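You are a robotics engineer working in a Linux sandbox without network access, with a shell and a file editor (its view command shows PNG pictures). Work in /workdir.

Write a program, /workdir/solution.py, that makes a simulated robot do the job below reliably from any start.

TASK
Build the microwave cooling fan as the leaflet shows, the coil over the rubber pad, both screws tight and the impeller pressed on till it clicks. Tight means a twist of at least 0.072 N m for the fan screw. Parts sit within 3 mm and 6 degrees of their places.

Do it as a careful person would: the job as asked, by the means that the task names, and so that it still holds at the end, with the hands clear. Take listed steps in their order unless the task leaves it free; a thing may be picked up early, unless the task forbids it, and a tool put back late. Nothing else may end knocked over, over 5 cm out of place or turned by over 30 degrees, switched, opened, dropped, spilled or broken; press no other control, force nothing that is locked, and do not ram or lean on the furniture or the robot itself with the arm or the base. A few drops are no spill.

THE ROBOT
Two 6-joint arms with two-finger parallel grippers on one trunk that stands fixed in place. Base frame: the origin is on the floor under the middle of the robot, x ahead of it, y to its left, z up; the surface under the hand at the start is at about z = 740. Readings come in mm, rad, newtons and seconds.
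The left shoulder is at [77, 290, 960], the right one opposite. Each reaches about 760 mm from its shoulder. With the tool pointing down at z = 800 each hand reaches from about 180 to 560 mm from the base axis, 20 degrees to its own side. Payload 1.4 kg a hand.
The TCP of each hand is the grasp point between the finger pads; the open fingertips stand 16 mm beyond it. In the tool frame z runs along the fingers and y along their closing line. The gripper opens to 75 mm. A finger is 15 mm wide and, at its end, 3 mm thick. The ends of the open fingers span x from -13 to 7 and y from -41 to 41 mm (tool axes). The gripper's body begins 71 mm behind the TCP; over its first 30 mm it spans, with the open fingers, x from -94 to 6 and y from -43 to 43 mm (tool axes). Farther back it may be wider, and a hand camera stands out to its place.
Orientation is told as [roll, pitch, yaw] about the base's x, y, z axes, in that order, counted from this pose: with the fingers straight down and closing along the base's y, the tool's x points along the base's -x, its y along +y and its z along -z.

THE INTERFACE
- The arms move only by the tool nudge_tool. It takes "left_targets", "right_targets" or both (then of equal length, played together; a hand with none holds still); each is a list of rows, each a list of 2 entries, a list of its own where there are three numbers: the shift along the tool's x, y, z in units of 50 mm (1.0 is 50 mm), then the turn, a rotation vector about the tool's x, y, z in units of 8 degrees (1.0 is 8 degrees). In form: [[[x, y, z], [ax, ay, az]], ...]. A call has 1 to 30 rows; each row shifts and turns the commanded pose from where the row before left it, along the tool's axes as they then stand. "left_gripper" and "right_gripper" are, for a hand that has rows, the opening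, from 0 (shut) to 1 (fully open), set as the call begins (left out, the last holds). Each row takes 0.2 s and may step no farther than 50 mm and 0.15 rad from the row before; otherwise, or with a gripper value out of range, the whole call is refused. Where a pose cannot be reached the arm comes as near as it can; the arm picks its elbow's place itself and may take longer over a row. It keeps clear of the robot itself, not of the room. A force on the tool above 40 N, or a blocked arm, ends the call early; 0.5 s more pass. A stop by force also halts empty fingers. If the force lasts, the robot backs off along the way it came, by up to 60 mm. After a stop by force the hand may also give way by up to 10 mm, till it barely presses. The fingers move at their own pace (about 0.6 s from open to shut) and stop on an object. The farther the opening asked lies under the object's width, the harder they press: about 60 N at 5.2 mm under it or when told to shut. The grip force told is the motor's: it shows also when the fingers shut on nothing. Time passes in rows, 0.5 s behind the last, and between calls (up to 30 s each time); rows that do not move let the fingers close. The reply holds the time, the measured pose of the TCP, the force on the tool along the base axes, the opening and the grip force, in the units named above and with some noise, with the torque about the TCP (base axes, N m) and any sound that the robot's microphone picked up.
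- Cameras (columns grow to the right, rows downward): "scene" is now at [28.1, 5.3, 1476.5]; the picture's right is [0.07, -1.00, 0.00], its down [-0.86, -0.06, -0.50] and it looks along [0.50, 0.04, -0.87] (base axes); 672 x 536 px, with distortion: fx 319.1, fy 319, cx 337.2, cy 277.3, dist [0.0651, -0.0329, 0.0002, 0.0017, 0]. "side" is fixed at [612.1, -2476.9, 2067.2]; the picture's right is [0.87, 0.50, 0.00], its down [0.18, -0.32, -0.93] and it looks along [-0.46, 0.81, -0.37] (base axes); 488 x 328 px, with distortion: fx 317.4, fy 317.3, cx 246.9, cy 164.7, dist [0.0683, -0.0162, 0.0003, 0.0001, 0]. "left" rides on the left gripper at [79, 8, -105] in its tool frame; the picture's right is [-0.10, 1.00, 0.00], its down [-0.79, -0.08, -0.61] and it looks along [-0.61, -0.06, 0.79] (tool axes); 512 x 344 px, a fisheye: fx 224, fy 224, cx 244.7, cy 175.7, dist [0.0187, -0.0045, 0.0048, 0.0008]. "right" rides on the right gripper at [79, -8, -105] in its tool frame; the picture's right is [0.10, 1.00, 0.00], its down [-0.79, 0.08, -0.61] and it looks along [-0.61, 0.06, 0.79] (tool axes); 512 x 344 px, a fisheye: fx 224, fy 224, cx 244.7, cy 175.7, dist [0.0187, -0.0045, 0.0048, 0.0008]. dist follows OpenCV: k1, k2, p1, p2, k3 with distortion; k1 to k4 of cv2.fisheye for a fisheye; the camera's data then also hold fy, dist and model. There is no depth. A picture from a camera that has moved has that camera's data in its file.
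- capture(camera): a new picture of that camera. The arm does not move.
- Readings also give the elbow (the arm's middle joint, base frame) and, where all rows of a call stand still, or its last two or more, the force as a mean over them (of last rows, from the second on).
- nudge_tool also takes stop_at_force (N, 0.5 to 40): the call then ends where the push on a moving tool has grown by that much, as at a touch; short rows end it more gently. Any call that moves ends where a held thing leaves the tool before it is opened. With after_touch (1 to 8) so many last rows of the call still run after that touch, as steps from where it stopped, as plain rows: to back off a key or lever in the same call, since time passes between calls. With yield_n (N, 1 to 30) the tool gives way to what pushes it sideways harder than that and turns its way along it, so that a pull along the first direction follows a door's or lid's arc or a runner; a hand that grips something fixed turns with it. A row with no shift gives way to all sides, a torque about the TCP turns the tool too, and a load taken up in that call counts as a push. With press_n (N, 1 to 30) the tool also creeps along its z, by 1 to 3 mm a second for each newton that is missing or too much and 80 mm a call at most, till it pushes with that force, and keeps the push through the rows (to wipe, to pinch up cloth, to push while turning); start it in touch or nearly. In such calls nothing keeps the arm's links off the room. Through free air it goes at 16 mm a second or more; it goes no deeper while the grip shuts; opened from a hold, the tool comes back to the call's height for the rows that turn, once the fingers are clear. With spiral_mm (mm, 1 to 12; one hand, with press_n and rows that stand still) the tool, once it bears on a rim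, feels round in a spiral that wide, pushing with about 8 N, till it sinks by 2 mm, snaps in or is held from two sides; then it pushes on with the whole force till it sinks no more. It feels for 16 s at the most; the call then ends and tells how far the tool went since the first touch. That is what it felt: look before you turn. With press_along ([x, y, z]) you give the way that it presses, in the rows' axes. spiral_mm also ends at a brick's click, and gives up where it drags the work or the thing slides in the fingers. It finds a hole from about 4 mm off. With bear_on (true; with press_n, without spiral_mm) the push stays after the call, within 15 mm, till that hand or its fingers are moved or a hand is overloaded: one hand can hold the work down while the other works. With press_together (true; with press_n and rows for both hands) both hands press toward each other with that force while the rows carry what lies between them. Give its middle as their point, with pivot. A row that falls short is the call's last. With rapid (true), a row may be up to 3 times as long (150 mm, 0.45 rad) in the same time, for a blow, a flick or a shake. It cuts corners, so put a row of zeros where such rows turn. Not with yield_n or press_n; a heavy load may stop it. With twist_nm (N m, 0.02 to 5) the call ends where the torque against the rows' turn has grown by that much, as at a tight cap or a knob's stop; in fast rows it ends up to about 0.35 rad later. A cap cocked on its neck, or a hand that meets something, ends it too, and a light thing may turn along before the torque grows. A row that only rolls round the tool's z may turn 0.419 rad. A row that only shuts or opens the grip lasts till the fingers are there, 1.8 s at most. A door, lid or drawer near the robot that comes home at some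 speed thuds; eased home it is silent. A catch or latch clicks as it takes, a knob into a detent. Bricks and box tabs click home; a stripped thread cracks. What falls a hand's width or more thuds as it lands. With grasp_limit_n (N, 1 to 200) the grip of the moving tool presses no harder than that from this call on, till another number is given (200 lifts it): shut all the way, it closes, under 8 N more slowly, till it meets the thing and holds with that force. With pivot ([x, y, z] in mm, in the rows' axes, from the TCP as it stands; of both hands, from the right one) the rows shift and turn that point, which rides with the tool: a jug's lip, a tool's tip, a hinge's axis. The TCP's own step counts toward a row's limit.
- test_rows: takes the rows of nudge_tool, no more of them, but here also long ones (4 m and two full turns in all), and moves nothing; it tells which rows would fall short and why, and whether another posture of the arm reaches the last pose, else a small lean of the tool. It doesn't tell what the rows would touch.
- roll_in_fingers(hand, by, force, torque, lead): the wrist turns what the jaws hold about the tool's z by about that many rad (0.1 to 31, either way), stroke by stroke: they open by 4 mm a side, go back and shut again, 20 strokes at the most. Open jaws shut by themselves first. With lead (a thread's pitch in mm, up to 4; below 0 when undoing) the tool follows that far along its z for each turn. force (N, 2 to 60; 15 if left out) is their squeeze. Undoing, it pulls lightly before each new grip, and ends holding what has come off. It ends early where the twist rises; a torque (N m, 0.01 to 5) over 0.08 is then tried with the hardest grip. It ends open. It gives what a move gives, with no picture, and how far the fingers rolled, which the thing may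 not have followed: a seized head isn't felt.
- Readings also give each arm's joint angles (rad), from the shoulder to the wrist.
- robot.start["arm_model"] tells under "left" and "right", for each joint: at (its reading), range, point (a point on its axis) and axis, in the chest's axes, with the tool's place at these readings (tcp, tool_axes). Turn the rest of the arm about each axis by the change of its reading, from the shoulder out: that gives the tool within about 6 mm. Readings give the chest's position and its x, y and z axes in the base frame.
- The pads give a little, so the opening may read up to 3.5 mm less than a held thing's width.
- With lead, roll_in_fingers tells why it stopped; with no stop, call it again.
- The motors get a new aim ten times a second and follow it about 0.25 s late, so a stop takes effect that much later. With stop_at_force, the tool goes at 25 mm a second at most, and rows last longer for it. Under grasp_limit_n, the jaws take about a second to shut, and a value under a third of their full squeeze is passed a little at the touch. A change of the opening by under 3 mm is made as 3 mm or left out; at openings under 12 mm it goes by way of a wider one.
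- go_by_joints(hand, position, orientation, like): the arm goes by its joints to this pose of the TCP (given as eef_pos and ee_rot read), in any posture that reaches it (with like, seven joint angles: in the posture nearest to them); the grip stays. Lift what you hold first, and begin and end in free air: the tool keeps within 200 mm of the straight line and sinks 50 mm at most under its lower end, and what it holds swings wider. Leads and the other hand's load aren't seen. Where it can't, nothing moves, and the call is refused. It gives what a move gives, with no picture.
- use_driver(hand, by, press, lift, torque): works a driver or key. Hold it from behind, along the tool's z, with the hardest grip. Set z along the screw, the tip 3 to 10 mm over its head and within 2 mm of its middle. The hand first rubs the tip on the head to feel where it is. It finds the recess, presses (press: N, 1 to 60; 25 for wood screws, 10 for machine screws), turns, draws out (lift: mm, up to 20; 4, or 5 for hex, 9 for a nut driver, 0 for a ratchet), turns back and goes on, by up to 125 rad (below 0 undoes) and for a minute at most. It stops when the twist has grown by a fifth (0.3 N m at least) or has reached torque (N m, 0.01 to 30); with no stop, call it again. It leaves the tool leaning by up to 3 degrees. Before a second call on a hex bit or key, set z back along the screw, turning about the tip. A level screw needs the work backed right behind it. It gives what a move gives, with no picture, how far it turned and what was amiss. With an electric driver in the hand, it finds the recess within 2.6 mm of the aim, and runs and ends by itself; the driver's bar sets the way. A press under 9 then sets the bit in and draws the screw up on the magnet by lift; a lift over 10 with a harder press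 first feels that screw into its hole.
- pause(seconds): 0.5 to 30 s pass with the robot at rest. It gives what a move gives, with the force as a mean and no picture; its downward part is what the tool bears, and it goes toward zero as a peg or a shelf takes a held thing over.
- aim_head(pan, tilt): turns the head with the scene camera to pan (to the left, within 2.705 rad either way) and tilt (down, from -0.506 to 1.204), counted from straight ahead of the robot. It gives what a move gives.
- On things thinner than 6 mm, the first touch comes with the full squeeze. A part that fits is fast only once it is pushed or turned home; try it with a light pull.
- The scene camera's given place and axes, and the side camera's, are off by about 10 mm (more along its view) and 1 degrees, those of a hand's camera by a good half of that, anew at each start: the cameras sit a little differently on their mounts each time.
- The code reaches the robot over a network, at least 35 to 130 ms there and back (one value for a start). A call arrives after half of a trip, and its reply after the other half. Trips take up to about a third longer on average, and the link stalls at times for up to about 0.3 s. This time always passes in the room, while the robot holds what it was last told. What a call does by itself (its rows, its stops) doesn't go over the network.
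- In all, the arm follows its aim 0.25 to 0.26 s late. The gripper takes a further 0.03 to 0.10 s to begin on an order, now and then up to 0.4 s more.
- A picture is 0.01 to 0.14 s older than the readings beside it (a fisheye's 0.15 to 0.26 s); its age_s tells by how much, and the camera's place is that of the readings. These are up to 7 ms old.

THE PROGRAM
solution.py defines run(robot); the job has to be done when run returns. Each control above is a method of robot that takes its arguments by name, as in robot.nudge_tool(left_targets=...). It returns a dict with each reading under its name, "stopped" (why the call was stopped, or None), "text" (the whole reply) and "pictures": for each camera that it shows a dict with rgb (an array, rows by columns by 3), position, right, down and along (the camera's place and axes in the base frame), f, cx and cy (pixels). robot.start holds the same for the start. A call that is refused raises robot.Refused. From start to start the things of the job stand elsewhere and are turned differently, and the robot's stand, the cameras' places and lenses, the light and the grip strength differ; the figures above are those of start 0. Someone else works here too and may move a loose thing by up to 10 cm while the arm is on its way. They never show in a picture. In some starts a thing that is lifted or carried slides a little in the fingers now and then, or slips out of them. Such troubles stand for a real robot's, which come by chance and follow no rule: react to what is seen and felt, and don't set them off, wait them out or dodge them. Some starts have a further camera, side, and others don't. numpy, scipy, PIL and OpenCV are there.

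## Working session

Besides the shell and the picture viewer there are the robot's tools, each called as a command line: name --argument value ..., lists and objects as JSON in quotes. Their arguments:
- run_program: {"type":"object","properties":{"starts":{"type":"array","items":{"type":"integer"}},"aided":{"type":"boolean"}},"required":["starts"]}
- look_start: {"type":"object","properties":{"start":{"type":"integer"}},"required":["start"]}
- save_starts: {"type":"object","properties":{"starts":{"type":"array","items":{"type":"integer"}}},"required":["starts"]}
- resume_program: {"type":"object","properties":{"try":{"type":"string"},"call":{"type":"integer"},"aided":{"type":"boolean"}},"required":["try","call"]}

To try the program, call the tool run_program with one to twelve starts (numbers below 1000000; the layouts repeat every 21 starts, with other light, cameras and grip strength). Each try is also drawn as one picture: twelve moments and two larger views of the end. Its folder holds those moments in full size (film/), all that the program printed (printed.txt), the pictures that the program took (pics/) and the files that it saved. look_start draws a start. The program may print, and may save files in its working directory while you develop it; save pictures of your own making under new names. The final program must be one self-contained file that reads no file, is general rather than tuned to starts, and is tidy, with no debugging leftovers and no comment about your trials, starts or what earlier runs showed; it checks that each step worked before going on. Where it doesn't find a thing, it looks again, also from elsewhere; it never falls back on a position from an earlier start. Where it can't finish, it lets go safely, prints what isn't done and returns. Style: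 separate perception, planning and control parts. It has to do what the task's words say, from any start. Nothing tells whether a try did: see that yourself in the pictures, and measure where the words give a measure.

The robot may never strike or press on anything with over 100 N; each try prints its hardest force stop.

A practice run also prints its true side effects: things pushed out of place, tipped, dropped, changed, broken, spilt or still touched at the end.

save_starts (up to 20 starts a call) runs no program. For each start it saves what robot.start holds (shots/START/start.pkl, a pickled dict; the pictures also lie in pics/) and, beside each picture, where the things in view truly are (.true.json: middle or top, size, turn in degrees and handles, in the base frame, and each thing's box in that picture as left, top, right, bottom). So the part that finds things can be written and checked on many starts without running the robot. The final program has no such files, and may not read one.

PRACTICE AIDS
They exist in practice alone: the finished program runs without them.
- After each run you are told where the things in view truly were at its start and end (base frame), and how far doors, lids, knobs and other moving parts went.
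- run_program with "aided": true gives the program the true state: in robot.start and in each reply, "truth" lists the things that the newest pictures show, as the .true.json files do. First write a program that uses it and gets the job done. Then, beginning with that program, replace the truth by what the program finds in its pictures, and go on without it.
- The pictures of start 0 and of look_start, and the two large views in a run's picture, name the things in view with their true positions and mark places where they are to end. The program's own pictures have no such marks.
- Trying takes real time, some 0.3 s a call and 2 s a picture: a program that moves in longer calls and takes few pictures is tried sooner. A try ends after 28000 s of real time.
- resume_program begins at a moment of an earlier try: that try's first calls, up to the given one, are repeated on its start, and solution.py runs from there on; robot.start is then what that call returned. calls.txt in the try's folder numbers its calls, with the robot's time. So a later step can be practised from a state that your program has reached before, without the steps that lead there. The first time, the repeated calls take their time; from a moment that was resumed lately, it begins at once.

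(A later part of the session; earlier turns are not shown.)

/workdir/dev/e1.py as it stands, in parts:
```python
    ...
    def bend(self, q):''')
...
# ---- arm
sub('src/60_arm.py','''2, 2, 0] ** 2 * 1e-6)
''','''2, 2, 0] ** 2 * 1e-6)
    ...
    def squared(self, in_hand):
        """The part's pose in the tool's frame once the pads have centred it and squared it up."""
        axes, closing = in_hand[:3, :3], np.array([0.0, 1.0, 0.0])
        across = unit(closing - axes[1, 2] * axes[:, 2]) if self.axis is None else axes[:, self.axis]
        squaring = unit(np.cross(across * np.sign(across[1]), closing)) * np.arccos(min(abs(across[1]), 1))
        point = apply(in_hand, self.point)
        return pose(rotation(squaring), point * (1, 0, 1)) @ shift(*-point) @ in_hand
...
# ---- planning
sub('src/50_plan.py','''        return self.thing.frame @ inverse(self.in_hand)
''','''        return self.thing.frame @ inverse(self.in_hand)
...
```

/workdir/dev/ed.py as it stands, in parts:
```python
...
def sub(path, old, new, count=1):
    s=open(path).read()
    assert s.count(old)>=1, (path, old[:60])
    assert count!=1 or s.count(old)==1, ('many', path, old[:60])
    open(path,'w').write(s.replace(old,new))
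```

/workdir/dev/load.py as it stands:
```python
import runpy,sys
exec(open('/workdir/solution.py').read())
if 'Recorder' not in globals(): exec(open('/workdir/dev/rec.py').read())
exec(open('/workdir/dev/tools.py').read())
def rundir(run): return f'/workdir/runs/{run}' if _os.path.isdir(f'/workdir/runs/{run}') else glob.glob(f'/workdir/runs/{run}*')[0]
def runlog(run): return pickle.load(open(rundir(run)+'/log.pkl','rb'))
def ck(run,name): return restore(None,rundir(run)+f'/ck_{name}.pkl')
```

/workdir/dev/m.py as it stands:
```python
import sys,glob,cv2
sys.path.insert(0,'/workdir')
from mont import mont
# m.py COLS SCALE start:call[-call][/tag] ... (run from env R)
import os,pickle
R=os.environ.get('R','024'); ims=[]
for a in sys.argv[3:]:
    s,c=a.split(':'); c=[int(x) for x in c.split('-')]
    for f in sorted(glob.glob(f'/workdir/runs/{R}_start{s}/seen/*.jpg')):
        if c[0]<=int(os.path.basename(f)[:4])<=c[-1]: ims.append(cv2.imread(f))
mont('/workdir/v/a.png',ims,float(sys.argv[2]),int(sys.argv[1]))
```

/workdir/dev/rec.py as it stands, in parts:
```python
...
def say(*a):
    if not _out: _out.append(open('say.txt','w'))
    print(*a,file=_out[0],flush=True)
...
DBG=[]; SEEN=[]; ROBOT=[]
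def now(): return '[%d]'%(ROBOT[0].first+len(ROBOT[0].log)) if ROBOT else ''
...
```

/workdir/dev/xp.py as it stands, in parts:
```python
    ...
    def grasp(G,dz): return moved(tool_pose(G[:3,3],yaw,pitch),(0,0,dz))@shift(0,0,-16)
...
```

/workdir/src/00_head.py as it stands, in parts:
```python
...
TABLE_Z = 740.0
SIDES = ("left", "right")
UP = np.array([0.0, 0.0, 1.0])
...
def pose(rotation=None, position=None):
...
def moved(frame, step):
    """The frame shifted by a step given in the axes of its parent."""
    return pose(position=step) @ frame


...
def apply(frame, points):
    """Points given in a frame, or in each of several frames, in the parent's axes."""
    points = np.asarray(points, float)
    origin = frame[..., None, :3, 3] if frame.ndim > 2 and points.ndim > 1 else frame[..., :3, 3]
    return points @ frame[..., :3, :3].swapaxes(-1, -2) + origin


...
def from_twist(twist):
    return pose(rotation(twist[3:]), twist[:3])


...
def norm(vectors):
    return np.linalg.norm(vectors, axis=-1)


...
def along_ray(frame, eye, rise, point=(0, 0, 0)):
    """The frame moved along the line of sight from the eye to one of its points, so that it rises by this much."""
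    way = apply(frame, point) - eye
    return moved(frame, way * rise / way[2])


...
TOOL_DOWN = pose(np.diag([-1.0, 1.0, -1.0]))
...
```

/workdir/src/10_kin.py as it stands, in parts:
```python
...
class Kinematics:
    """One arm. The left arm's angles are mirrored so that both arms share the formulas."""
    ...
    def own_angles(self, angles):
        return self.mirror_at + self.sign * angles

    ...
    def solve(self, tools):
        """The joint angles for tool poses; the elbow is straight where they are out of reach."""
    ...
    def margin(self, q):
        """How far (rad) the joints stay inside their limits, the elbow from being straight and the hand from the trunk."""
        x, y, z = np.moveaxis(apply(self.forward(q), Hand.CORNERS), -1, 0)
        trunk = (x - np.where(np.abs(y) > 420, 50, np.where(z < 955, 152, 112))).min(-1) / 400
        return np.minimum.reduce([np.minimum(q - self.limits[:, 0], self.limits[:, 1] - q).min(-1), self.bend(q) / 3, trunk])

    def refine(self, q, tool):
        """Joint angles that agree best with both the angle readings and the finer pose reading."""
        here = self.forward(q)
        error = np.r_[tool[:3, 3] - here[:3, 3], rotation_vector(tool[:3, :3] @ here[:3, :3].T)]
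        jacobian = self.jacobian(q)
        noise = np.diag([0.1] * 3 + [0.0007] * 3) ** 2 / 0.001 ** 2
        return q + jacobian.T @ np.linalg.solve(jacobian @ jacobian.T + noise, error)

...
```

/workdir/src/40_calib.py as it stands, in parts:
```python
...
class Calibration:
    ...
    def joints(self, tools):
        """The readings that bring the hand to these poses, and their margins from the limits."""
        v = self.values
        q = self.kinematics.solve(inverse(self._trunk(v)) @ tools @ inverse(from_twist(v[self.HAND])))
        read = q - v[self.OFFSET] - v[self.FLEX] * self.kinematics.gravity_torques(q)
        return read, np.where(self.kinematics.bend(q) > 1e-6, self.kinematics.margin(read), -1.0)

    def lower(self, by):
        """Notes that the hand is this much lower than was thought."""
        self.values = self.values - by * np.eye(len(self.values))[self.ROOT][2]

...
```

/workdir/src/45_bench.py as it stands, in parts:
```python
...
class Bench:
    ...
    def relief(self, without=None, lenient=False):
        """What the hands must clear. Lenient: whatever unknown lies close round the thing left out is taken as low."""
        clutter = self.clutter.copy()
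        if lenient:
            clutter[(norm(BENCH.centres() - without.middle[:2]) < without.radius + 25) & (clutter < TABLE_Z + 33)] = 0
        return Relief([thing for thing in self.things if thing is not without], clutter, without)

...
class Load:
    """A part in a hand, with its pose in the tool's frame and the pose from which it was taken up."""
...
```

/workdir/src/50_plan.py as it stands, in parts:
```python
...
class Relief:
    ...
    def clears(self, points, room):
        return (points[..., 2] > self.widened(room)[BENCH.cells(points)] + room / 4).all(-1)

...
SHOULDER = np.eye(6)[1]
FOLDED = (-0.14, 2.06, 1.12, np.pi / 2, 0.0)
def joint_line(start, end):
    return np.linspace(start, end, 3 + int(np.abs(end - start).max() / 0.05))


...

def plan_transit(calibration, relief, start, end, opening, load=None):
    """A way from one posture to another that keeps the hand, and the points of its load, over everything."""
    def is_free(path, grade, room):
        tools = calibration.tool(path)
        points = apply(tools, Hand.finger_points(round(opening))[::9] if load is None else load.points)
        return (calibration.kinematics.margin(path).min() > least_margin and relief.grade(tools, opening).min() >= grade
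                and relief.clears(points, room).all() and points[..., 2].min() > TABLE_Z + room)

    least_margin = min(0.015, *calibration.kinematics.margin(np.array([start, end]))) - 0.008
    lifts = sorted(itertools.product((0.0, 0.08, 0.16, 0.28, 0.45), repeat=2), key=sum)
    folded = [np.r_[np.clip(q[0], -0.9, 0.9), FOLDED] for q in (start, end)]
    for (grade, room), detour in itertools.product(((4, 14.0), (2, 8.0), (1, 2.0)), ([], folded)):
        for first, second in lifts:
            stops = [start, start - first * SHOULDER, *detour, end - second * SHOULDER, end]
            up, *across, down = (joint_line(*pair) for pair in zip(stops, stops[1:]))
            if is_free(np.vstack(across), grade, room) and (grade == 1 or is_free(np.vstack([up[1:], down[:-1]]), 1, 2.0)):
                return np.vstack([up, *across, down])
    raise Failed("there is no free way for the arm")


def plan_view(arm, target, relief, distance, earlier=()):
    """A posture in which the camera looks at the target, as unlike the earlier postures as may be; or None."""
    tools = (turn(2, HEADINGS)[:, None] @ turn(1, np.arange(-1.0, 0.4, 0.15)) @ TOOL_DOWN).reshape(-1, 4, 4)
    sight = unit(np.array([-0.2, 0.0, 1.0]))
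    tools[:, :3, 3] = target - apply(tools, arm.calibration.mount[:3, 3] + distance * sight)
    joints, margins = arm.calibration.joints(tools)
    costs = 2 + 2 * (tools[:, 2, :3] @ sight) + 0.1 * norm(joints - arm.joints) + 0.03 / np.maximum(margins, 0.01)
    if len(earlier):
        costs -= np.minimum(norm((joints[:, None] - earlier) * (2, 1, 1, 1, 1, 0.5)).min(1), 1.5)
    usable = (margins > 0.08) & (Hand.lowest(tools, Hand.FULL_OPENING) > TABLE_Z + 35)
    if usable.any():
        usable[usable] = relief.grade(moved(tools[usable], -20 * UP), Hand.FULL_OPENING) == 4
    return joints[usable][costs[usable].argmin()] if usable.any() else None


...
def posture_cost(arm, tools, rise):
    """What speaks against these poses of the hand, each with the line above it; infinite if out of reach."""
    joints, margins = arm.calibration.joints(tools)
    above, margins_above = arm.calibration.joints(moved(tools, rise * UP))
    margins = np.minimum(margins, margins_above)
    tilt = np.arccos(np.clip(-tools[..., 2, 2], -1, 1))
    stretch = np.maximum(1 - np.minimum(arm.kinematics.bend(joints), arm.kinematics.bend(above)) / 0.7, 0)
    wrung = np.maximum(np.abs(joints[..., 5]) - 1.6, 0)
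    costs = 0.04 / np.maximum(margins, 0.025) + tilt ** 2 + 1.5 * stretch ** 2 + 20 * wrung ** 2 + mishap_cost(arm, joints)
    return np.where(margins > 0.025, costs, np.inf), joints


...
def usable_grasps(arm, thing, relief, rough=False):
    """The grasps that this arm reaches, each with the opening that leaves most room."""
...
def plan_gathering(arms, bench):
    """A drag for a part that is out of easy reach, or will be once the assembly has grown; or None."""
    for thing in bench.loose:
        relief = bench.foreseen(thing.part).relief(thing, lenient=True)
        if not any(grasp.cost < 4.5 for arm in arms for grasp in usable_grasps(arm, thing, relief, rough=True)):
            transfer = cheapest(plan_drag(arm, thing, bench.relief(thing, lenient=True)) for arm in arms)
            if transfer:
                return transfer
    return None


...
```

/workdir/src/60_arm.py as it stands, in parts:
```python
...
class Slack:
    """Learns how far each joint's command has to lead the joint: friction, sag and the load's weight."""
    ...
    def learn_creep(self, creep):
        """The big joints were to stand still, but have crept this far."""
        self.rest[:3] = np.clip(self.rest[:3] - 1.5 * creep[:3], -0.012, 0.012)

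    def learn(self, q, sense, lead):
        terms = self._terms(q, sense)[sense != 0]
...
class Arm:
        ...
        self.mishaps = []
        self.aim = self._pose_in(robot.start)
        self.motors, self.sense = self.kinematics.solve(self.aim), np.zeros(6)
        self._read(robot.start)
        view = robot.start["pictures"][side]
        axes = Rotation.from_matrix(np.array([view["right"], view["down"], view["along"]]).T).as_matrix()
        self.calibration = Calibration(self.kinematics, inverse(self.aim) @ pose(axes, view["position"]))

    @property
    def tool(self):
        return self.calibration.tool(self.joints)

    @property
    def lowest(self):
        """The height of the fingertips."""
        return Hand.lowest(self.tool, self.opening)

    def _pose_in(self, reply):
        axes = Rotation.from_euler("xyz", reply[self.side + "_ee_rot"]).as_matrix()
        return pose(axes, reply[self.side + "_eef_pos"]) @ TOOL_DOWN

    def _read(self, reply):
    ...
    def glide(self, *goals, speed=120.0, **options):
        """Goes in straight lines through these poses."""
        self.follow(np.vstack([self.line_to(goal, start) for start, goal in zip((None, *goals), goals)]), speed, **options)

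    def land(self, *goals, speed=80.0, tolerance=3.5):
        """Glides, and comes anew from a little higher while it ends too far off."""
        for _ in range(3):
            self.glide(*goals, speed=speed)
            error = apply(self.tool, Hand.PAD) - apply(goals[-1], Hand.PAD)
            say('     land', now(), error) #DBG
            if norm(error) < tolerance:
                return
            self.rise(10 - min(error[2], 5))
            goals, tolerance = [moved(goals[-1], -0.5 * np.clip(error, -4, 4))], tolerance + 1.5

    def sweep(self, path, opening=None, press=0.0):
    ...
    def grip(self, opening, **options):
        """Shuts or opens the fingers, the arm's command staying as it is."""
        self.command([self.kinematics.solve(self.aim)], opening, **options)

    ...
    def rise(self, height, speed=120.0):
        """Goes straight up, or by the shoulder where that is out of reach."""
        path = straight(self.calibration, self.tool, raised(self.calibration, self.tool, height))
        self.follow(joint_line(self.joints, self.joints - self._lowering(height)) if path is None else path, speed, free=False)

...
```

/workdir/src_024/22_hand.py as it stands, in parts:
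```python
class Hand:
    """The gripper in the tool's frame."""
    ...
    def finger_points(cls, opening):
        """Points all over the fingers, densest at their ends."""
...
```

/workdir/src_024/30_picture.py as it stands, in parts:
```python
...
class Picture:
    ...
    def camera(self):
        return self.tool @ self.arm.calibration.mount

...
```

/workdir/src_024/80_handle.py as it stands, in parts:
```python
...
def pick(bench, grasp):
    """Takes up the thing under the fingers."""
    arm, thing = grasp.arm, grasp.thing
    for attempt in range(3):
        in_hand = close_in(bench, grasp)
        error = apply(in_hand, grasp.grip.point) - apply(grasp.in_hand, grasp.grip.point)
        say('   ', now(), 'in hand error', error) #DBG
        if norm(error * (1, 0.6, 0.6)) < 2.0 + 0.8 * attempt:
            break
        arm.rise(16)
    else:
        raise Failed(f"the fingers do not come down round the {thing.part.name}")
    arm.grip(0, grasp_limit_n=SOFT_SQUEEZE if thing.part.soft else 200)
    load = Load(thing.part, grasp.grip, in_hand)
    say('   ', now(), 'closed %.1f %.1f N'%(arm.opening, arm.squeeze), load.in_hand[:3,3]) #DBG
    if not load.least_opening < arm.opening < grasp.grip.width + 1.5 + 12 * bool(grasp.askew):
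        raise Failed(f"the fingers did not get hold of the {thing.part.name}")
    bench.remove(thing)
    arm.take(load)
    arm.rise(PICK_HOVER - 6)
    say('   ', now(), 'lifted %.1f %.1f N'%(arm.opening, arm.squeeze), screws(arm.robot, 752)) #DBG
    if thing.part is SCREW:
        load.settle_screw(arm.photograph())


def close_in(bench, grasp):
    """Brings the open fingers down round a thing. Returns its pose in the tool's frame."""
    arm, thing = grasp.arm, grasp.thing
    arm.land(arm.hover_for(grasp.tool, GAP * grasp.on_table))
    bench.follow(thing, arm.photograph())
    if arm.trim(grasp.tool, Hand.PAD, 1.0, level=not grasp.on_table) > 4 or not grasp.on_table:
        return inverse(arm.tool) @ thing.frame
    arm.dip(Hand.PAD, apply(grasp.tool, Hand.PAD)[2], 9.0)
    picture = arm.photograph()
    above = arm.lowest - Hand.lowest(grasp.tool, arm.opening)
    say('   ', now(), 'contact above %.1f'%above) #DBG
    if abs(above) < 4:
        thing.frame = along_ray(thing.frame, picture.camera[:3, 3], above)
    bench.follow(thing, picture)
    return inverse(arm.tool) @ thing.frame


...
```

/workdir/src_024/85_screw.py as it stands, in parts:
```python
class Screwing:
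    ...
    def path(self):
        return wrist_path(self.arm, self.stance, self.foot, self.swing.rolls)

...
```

```bash
cd /workdir; cat > dev/q3.py <<'EOF'
exec(open('/workdir/dev/load.py').read())
import matplotlib; 
EOF
python -c "import matplotlib" 2>&1 | tail -1; cat > dev/q3.py <<'EOF'
exec(open('/workdir/dev/load.py').read())
def samples(run,side):
    st,log=runlog(run); K=Kinematics(side,st); out=[]
    def P(r): return pose(Rotation.from_euler('xyz',r[side+'_ee_rot']).as_matrix(),r[side+'_eef_pos'])@TOOL_DOWN
    def Q(r): return K.refine(K.own_angles(np.array(r[side+'_joint angles'])[K.REAL_JOINTS]),P(r))
    aim=P(st); since=0; q0=Q(st)
    for i,(n,k,r) in enumerate(log):
        rows=[]
        if n=='go_by_joints' and k['hand']==side: aim=pose(Rotation.from_euler('xyz',k['orientation']).as_matrix(),k['position'])@TOOL_DOWN; since=0; q0=Q(r)
        if n=='nudge_tool' and side+'_targets' in k:
            for s,t in k[side+'_targets']:
                aim=aim@from_twist(np.r_[np.array(s)*50,np.array(t)*np.radians(8)]); rows.append(K.solve(aim))
            since+=len(rows); q=Q(r)
            if r['stopped']: aim=P(r)
            elif len(rows)>=7 and np.allclose(rows[-2],rows[-3],atol=1e-5) and not k.get('rapid') and len(rows)<30:
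                sense=np.sign(np.round((rows[-2]-rows[-1])/0.01))
                mv=(q-q0)*sense
                out.append((i+1,since,q,sense*(mv>0.015),rows[-2]-q,K.bend(q),P(r)[2,3]))
            q0=q
    return K,out
if __name__=='__main__':
  for run in sys.argv[1:]:
    for side in SIDES:
        K,S=samples(run,side)
        A=np.array([(s[0],s[1],s[5],s[3][2],s[4][2]*1e3) for s in S if s[3][2]])
        X=np.c_[np.ones(len(A)),A[:,3]]; far=A[:,2]>0.9
        c=np.linalg.lstsq(X[far],A[far,4],rcond=None)[0]; res=A[:,4]-X@c
        print(run[-3:],side,c.round(1),'sd %.1f'%res[far].std(),' '.join('%d/%d:%.2f:%+.0f'%(a[0],a[1],a[2],e) for a,e in zip(A,res) if a[2]<0.62)[:420])
EOF
python dev/q3.py $(cd runs; ls -d 024*)
```

```text
ModuleNotFoundError: No module named 'matplotlib'
210 left [-0.4 18.7] sd 3.9 107/235:0.29:+7 127/321:0.35:+3
210 right [-4.6 19.3] sd 4.6 67/238:0.62:-12 69/260:0.41:-14 73/274:0.31:-14 104/456:0.58:-12 212/531:0.57:-0 225/583:0.60:-11 259/729:0.59:+17 283/835:0.53:+2 285/842:0.60:+4 293/868:0.61:-18 365/1202:0.62:-12 386/1284:0.56:+10 507/1926:0.55:+5 519/1983:0.48:-24
211 left [-4.1 17.3] sd 5.8 44/190:0.61:-13 46/212:0.54:+24 52/258:0.45:+9 282/780:0.61:+20 524/1213:0.59:+21 785/1258:0.37:+11 787/1265:0.55:+14 814/1407:0.33:+8 852/42:0.41:+10 854/49:0.49:+11 879/163:0.34:+5 1034/44:0.46:-3 1036/51:0.55:+16 1078/251:0.37:+8 1079/263:0.44:+0 1081/270:0.55:+7 1132/523:0.33:+4
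211 right [-7.5 17.3] sd 7.2 60/195:0.57:-6 64/225:0.59:-0 68/268:0.54:+9 200/803:0.57:-9 206/825:0.59:-25 238/982:0.54:-22 296/1031:0.54:-6 298/1038:0.58:-29 300/1051:0.54:-36 305/1065:0.53:-26 554/2002:0.59:-7 718/2861:0.59:-25 723/2891:0.58:-5 745/2992:0.56:-25 821/46:0.59:-14 850/184:0.56:-5
213 left [-7.7 17.4] sd 6.2 44/194:0.37:+15 50/245:0.56:+9 278/866:0.58:-1 320/1118:0.56:-16 364/1311:0.47:-20 366/1319:0.50:-26 373/1350:0.44:-8 374/1357:0.50:-15 380/1377:0.49:-31 604/2052:0.45:+24 638/183:0.45:+4 725/461:0.61:+14 759/643:0.52:+15
213 right [-2.6 17.1] sd 4.5 65/227:0.56:+0 518/1101:0.44:+5 522/1132:0.60:-2 527/1152:0.55:+24 528/1160:0.52:+8 534/1181:0.49:-3 685/1467:0.59:+5 723/1639:0.50:-1
215 left [-1.8 19.1] sd 5.1 48/223:0.53:-12 50/230:0.51:-0 247/849:0.55:+7 251/883:0.37:+10 315/1172:0.58:+3 583/1736:0.38:-5
215 right [ 5.2 20.3] sd 25.0 66/236:0.60:-26 492/1414:0.50:+45 493/1423:0.57:+25 495/1430:0.47:+51 571/102:0.49:-0
218 left [ 1.5 18. ] sd 4.2 168/749:0.57:+37 183/823:0.62:+5 196/870:0.61:+1
218 right [-1.9 20.7] sd 3.1 57/147:0.46:+10
219 left [-5.7 17.2] sd 8.2 48/223:0.62:+26 285/1358:0.60:-6 464/2016:0.60:-19 466/2023:0.58:-12 472/2043:0.54:-3 763/3473:0.57:-12 1220/595:0.53:+5 1258/701:0.56:-13 1306/890:0.56:-19
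219 right [-17.2  19.9] sd 25.0 69/271:0.39:+19 161/414:0.60:+2 429/634:0.59:+22 461/806:0.60:+2 545/853:0.61:-3 547/864:0.57:+23 549/871:0.60:+29 560/910:0.60:+19 987/48:0.46:+13 989/56:0.57:+7 1011/155:0.38:+10
220 left [-1.2 14.5] sd 4.4 75/313:0.59:+9 106/479:0.50:+10 117/530:0.36:+0 118/537:0.44:+4 121/556:0.38:-1 122/563:0.36:+14 123/570:0.32:+17 132/7:0.44:+16 134/15:0.50:-1 180/135:0.61:+5 194/198:0.56:-11
220 right [-3.3 18.5] sd 5.0 62/207:0.49:+15
226 left [-9.  20.3] sd 7.1 51/258:0.57:-6 78/330:0.61:-5 129/468:0.60:-2 131/494:0.52:-15 135/526:0.56:+6 137/534:0.59:-10 143/560:0.57:-2 150/587:0.62:-20 193/805:0.62:-1 354/1494:0.39:-21 377/1631:0.49:-22 415/1874:0.52:-9
226 right [-3.2 14.8] sd 5.7 61/214:0.60:+9 156/507:0.55:-14 160/556:0.43:-12 223/606:0.55:-1 227/655:0.41:+14 247/762:0.60:+8 256/796:0.57:+7 287/904:0.55:+7 291/953:0.39:+32 311/1051:0.57:+12 329/1170:0.59:-3 438/1340:0.46:-4 440/1347:0.53:+0 456/1455:0.49:+0 461/1505:0.38:+38
```

```bash
cd /workdir; cat > dev/q4.py <<'EOF'
import sys; runs=sys.argv[1:]; __name__='x'
exec(open('/workdir/dev/q3.py').read())
ALL=[]
for run in runs:
    for side in SIDES:
        K,S=samples(run,side)
        S=[s for s in S if s[3][2] and s[0]<480]
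        A=np.array([(s[0],s[1],s[5],s[3][2],s[4][2]*1e3,s[6],s[3][1],s[4][1]*1e3,s[3][3],s[4][3]*1e3) for s in S])
        X=np.c_[np.ones(len(A)),A[:,3]]; far=A[:,2]>0.9
        c=np.linalg.lstsq(X[far],A[far,4],rcond=None)[0]; res=A[:,4]-X@c
        if res[far].std()<9: ALL.append(np.c_[A,res])
A=np.vstack(ALL)
for lo,hi in ((0,.45),(.45,.55),(.55,.7),(.7,.9),(.9,1.2),(1.2,3)):
    m=(A[:,2]>lo)&(A[:,2]<=hi)
    print(lo,hi,*['s3=%+d s2=%+d: n%d %+.0f sd%.0f |'%(s,t,k.sum(),A[k,-1].mean(),A[k,-1].std()) for s in (1,-1) for t in (1,-1) for k in [m&(A[:,3]==s)&(A[:,6]==t)] if k.sum()])
EOF
python dev/q4.py $(cd runs; ls -d 024*)
```

```text
0 0.45 s3=+1 s2=-1: n2 +10 sd6 | s3=-1 s2=+1: n13 +6 sd17 | s3=-1 s2=-1: n4 +3 sd9 |
0.45 0.55 s3=+1 s2=+1: n2 -14 sd12 | s3=-1 s2=+1: n13 -5 sd14 | s3=-1 s2=-1: n7 -10 sd18 |
0.55 0.7 s3=+1 s2=+1: n8 -5 sd13 | s3=+1 s2=-1: n3 +2 sd11 | s3=-1 s2=+1: n56 +1 sd12 | s3=-1 s2=-1: n31 -8 sd9 |
0.7 0.9 s3=+1 s2=+1: n24 -4 sd10 | s3=+1 s2=-1: n17 -5 sd8 | s3=-1 s2=+1: n38 +1 sd9 | s3=-1 s2=-1: n47 -1 sd10 |
0.9 1.2 s3=+1 s2=+1: n19 -1 sd7 | s3=+1 s2=-1: n30 +1 sd6 | s3=-1 s2=+1: n42 -1 sd6 | s3=-1 s2=-1: n32 -2 sd8 |
1.2 3 s3=+1 s2=+1: n61 -2 sd4 | s3=+1 s2=-1: n147 +1 sd5 | s3=-1 s2=+1: n77 +0 sd4 | s3=-1 s2=-1: n80 +1 sd5 |
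```

```bash
cd /workdir; cat > dev/q5.py <<'EOF'
import sys; runs=sys.argv[1:]; __name__='x'
exec(open('/workdir/dev/q3.py').read())
D=[samples(run,side) for run in runs for side in SIDES]
class S2(Slack):
    def __init__(s,k,sd,L,n3):
        Slack.__init__(s,k); s.sd,s.L=sd,L; s.NOISE=np.array([2.5,n3[0],n3[1],n3[2],2,2])*1e-3
        s.state=np.r_[s.state,0]; C=np.zeros((14,14)); C[:13,:13]=s.covariance; s.covariance=C; s.q=np.zeros(6)
    def _terms(s,q,sense): return np.c_[Slack._terms(s,q,sense),np.array([0,-.5,1,-.5,0,0])/(129*max(np.sin(s.kinematics.bend(q)),.25))]
    def forget(s,q):
        r=np.exp(-norm(q-s.q)/s.L); s.q=q; s.state[13]*=r; s.covariance[13]*=r; s.covariance[:,13]*=r; s.covariance[13,13]+=(1-r*r)*s.sd**2
for sd,L,n3 in [(0,1,(4,5,4)),(.7,.3,(3,3,3)),(.7,1,(3,3,3)),(.7,3,(3,3,3)),(.7,10,(3,3,3)),(.7,1,(4,5,4)),(.7,3,(4,5,4))]:
    E=[]
    for K,S in D:
        s=S2(K,sd,L,n3)
        for c,since,q,sense,lead,b,z in S:
            if c>480: break
            near=norm(q-s.q)<.35; s.forget(q); e=lead-s.lead(q,sense); E.append(np.r_[b,near,np.where(sense!=0,e*1e3,np.nan)])
            if sd or b>.45: s.learn(q,sense,lead)
    E=np.array(E)
    print(sd,L,n3,*[(np.nanmedian(abs(E[m,3:6]),0)*1.48).round(1) for m in ((E[:,0]<.7)&(E[:,1]>0),(E[:,0]<.7)&(E[:,1]==0),(E[:,0]>.7)&(E[:,1]>0),(E[:,0]>.7)&(E[:,1]==0))])
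EOF
python dev/q5.py $(cd runs; ls -d 024*)
```

```text
0 1 (4, 5, 4) [ 5.8 10.7  7.8] [ 7.4 12.   7.7] [4.3 6.8 5.2] [4.4 5.7 4.6]
0.7 0.3 (3, 3, 3) [ 5.8 10.5  8.1] [ 8.6 12.9  7.8] [4.1 6.7 5.2] [4.8 5.5 4.5]
0.7 1 (3, 3, 3) [ 5.5 11.7  8.1] [ 7.7 12.5  7.3] [4.  6.9 5.4] [4.8 5.7 4.4]
0.7 3 (3, 3, 3) [ 6.1 11.9  8.6] [ 7.3 11.8  7.5] [4.2 6.7 5.3] [4.8 6.1 4.7]
0.7 10 (3, 3, 3) [ 5.7 10.1  8.1] [ 5.9 12.5  8. ] [4.1 6.8 5.3] [4.9 6.4 4.7]
0.7 1 (4, 5, 4) [ 6.1 11.3  8.1] [ 7.6 12.7  7. ] [4.  6.8 5.4] [4.7 5.5 4.5]
0.7 3 (4, 5, 4) [ 6.5 10.4  8.3] [ 7.  11.9  7. ] [4.  6.7 5.3] [4.9 5.8 4.7]
```

```bash
cd /workdir; cat > dev/e2.py <<'EOF'
import sys; sys.path.insert(0,'/workdir/dev')
from ed import sub
sub('src/60_arm.py','-0.012, 0.012)\n\n    def learn(','-0.016, 0.016)\n\n    def learn(')
sub('src/60_arm.py','''        for _ in range(3):
            self.glide(*goals, speed=speed)
            error = apply(self.tool, Hand.PAD) - apply(goals[-1], Hand.PAD)
            say('     land', now(), error) #DBG
            if norm(error) < tolerance:
                return
            self.rise(10 - min(error[2], 5))
            goals, tolerance = [moved(goals[-1], -0.5 * np.clip(error, -4, 4))], tolerance + 1.5
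''','''        target = apply(goals[-1], Hand.PAD)
        for attempt in range(3):
            self.glide(*goals, speed=speed)
            error = apply(self.tool, Hand.PAD) - target
            say('     land', now(), error, 'bend %.2f'%self.kinematics.bend(self.joints)) #DBG
            if norm(error) < tolerance + 1.5 * attempt:
                return
            self.rise(10 - min(error[2], 5))
            goals = [moved(goals[-1], -0.6 * np.clip(error, -5, 5))]
''')
sub('src/50_plan.py','1.5 * stretch ** 2 + 20','4 * stretch ** 2 + 20')
sub('src/50_plan.py','''        if not any(grasp.cost < 4.5 for arm in arms for grasp in usable_grasps(arm, thing, relief, rough=True)):
''','''        grasps = (grasp for arm in arms for grasp in usable_grasps(arm, thing, relief, rough=True))
        if not any(grasp.cost < 4.5 and grasp.bend > 0.55 for grasp in grasps):
''')
sub('src/50_plan.py','''    @property
    def held(self):''','''    @property
    def bend(self):
        return self.arm.kinematics.bend(self.arm.calibration.joints(self.tool)[0])

    @property
    def held(self):''')
s=open('src/50_plan.py').read()
a=s.index('def plan_transit('); b=s.index('def plan_view(')
s=s[:a]+'''def plan_transit(calibration, relief, start, end, opening, load=None):
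    """A way from one posture to another that keeps the hand and its load over everything, or else the highest way."""
    def is_free(path, grade, room):
        tools = calibration.tool(path)
        points = apply(tools, Hand.finger_points(round(opening))[::9] if load is None else load.points)
        return (calibration.kinematics.margin(path).min() > least_margin and relief.grade(tools, opening).min() >= grade
                and relief.clears(points, room).all() and points[..., 2].min() > TABLE_Z + room)

    def ways(detour):
        for first, second in sorted(itertools.product((0.0, 0.08, 0.16, 0.28, 0.45), repeat=2), key=sum):
            stops = [start, start - first * SHOULDER, *detour, end - second * SHOULDER, end]
            up, *across, down = (joint_line(*pair) for pair in zip(stops, stops[1:]))
            yield up, np.vstack(across), down

    least_margin = min(0.015, *calibration.kinematics.margin(np.array([start, end]))) - 0.008
    folded = [np.r_[np.clip(q[0], -0.9, 0.9), FOLDED] for q in (start, end)]
    for (grade, room), detour in itertools.product(((4, 14.0), (2, 8.0), (1, 2.0)), ([], folded)):
        for up, across, down in ways(detour):
            if is_free(across, grade, room) and (grade == 1 or is_free(np.vstack([up[1:], down[:-1]]), 1, 2.0)):
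                return np.vstack([up, across, down])
    say('    NO FREE WAY') #DBG
    return np.vstack(max(ways(folded), key=lambda way: np.minimum(calibration.kinematics.margin(way[1]), 0).sum() * 1e3
                         + calibration.tool(way[1])[:, 2, 3].min()))


'''+s[b:]
open('src/50_plan.py','w').write(s)

# ---- handling
sub('src/80_handle.py','load = Load(thing.part, grasp.grip, in_hand)','load = Load(thing.part, grasp.grip, grasp.grip.squared(in_hand), thing.frame)')
sub('src/80_handle.py','''    if abs(above) < 4:
        thing.frame = along_ray(thing.frame, picture.camera[:3, 3], above)
''','''    if abs(above) < 6:
        lesson = np.clip(0.65 * above, -2, 2)
        thing.frame = moved(along_ray(thing.frame, picture.camera[:3, 3], above), -lesson * UP)
        arm.calibration.lower(lesson)
''')
EOF
python dev/e2.py; ./build.sh dev/rec.py dev/r5.py; rm -f v/a.png; python dev/m.py 6 0.8 213:555-566 211:538-550; ls runs/024_start213/seen | grep -E "^05(5[5-9]|6)" | grep jpg | tr '\n' ' '
```

```text
0556_247.jpg 0556_248.jpg 0556_249.jpg 0558_250.jpg 0558_251.jpg 0558_252.jpg 0563_253.jpg 0563_254.jpg 0563_255.jpg 0564_256.jpg 0564_257.jpg 0564_258.jpg 0568_259.jpg 0568_260.jpg 
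```

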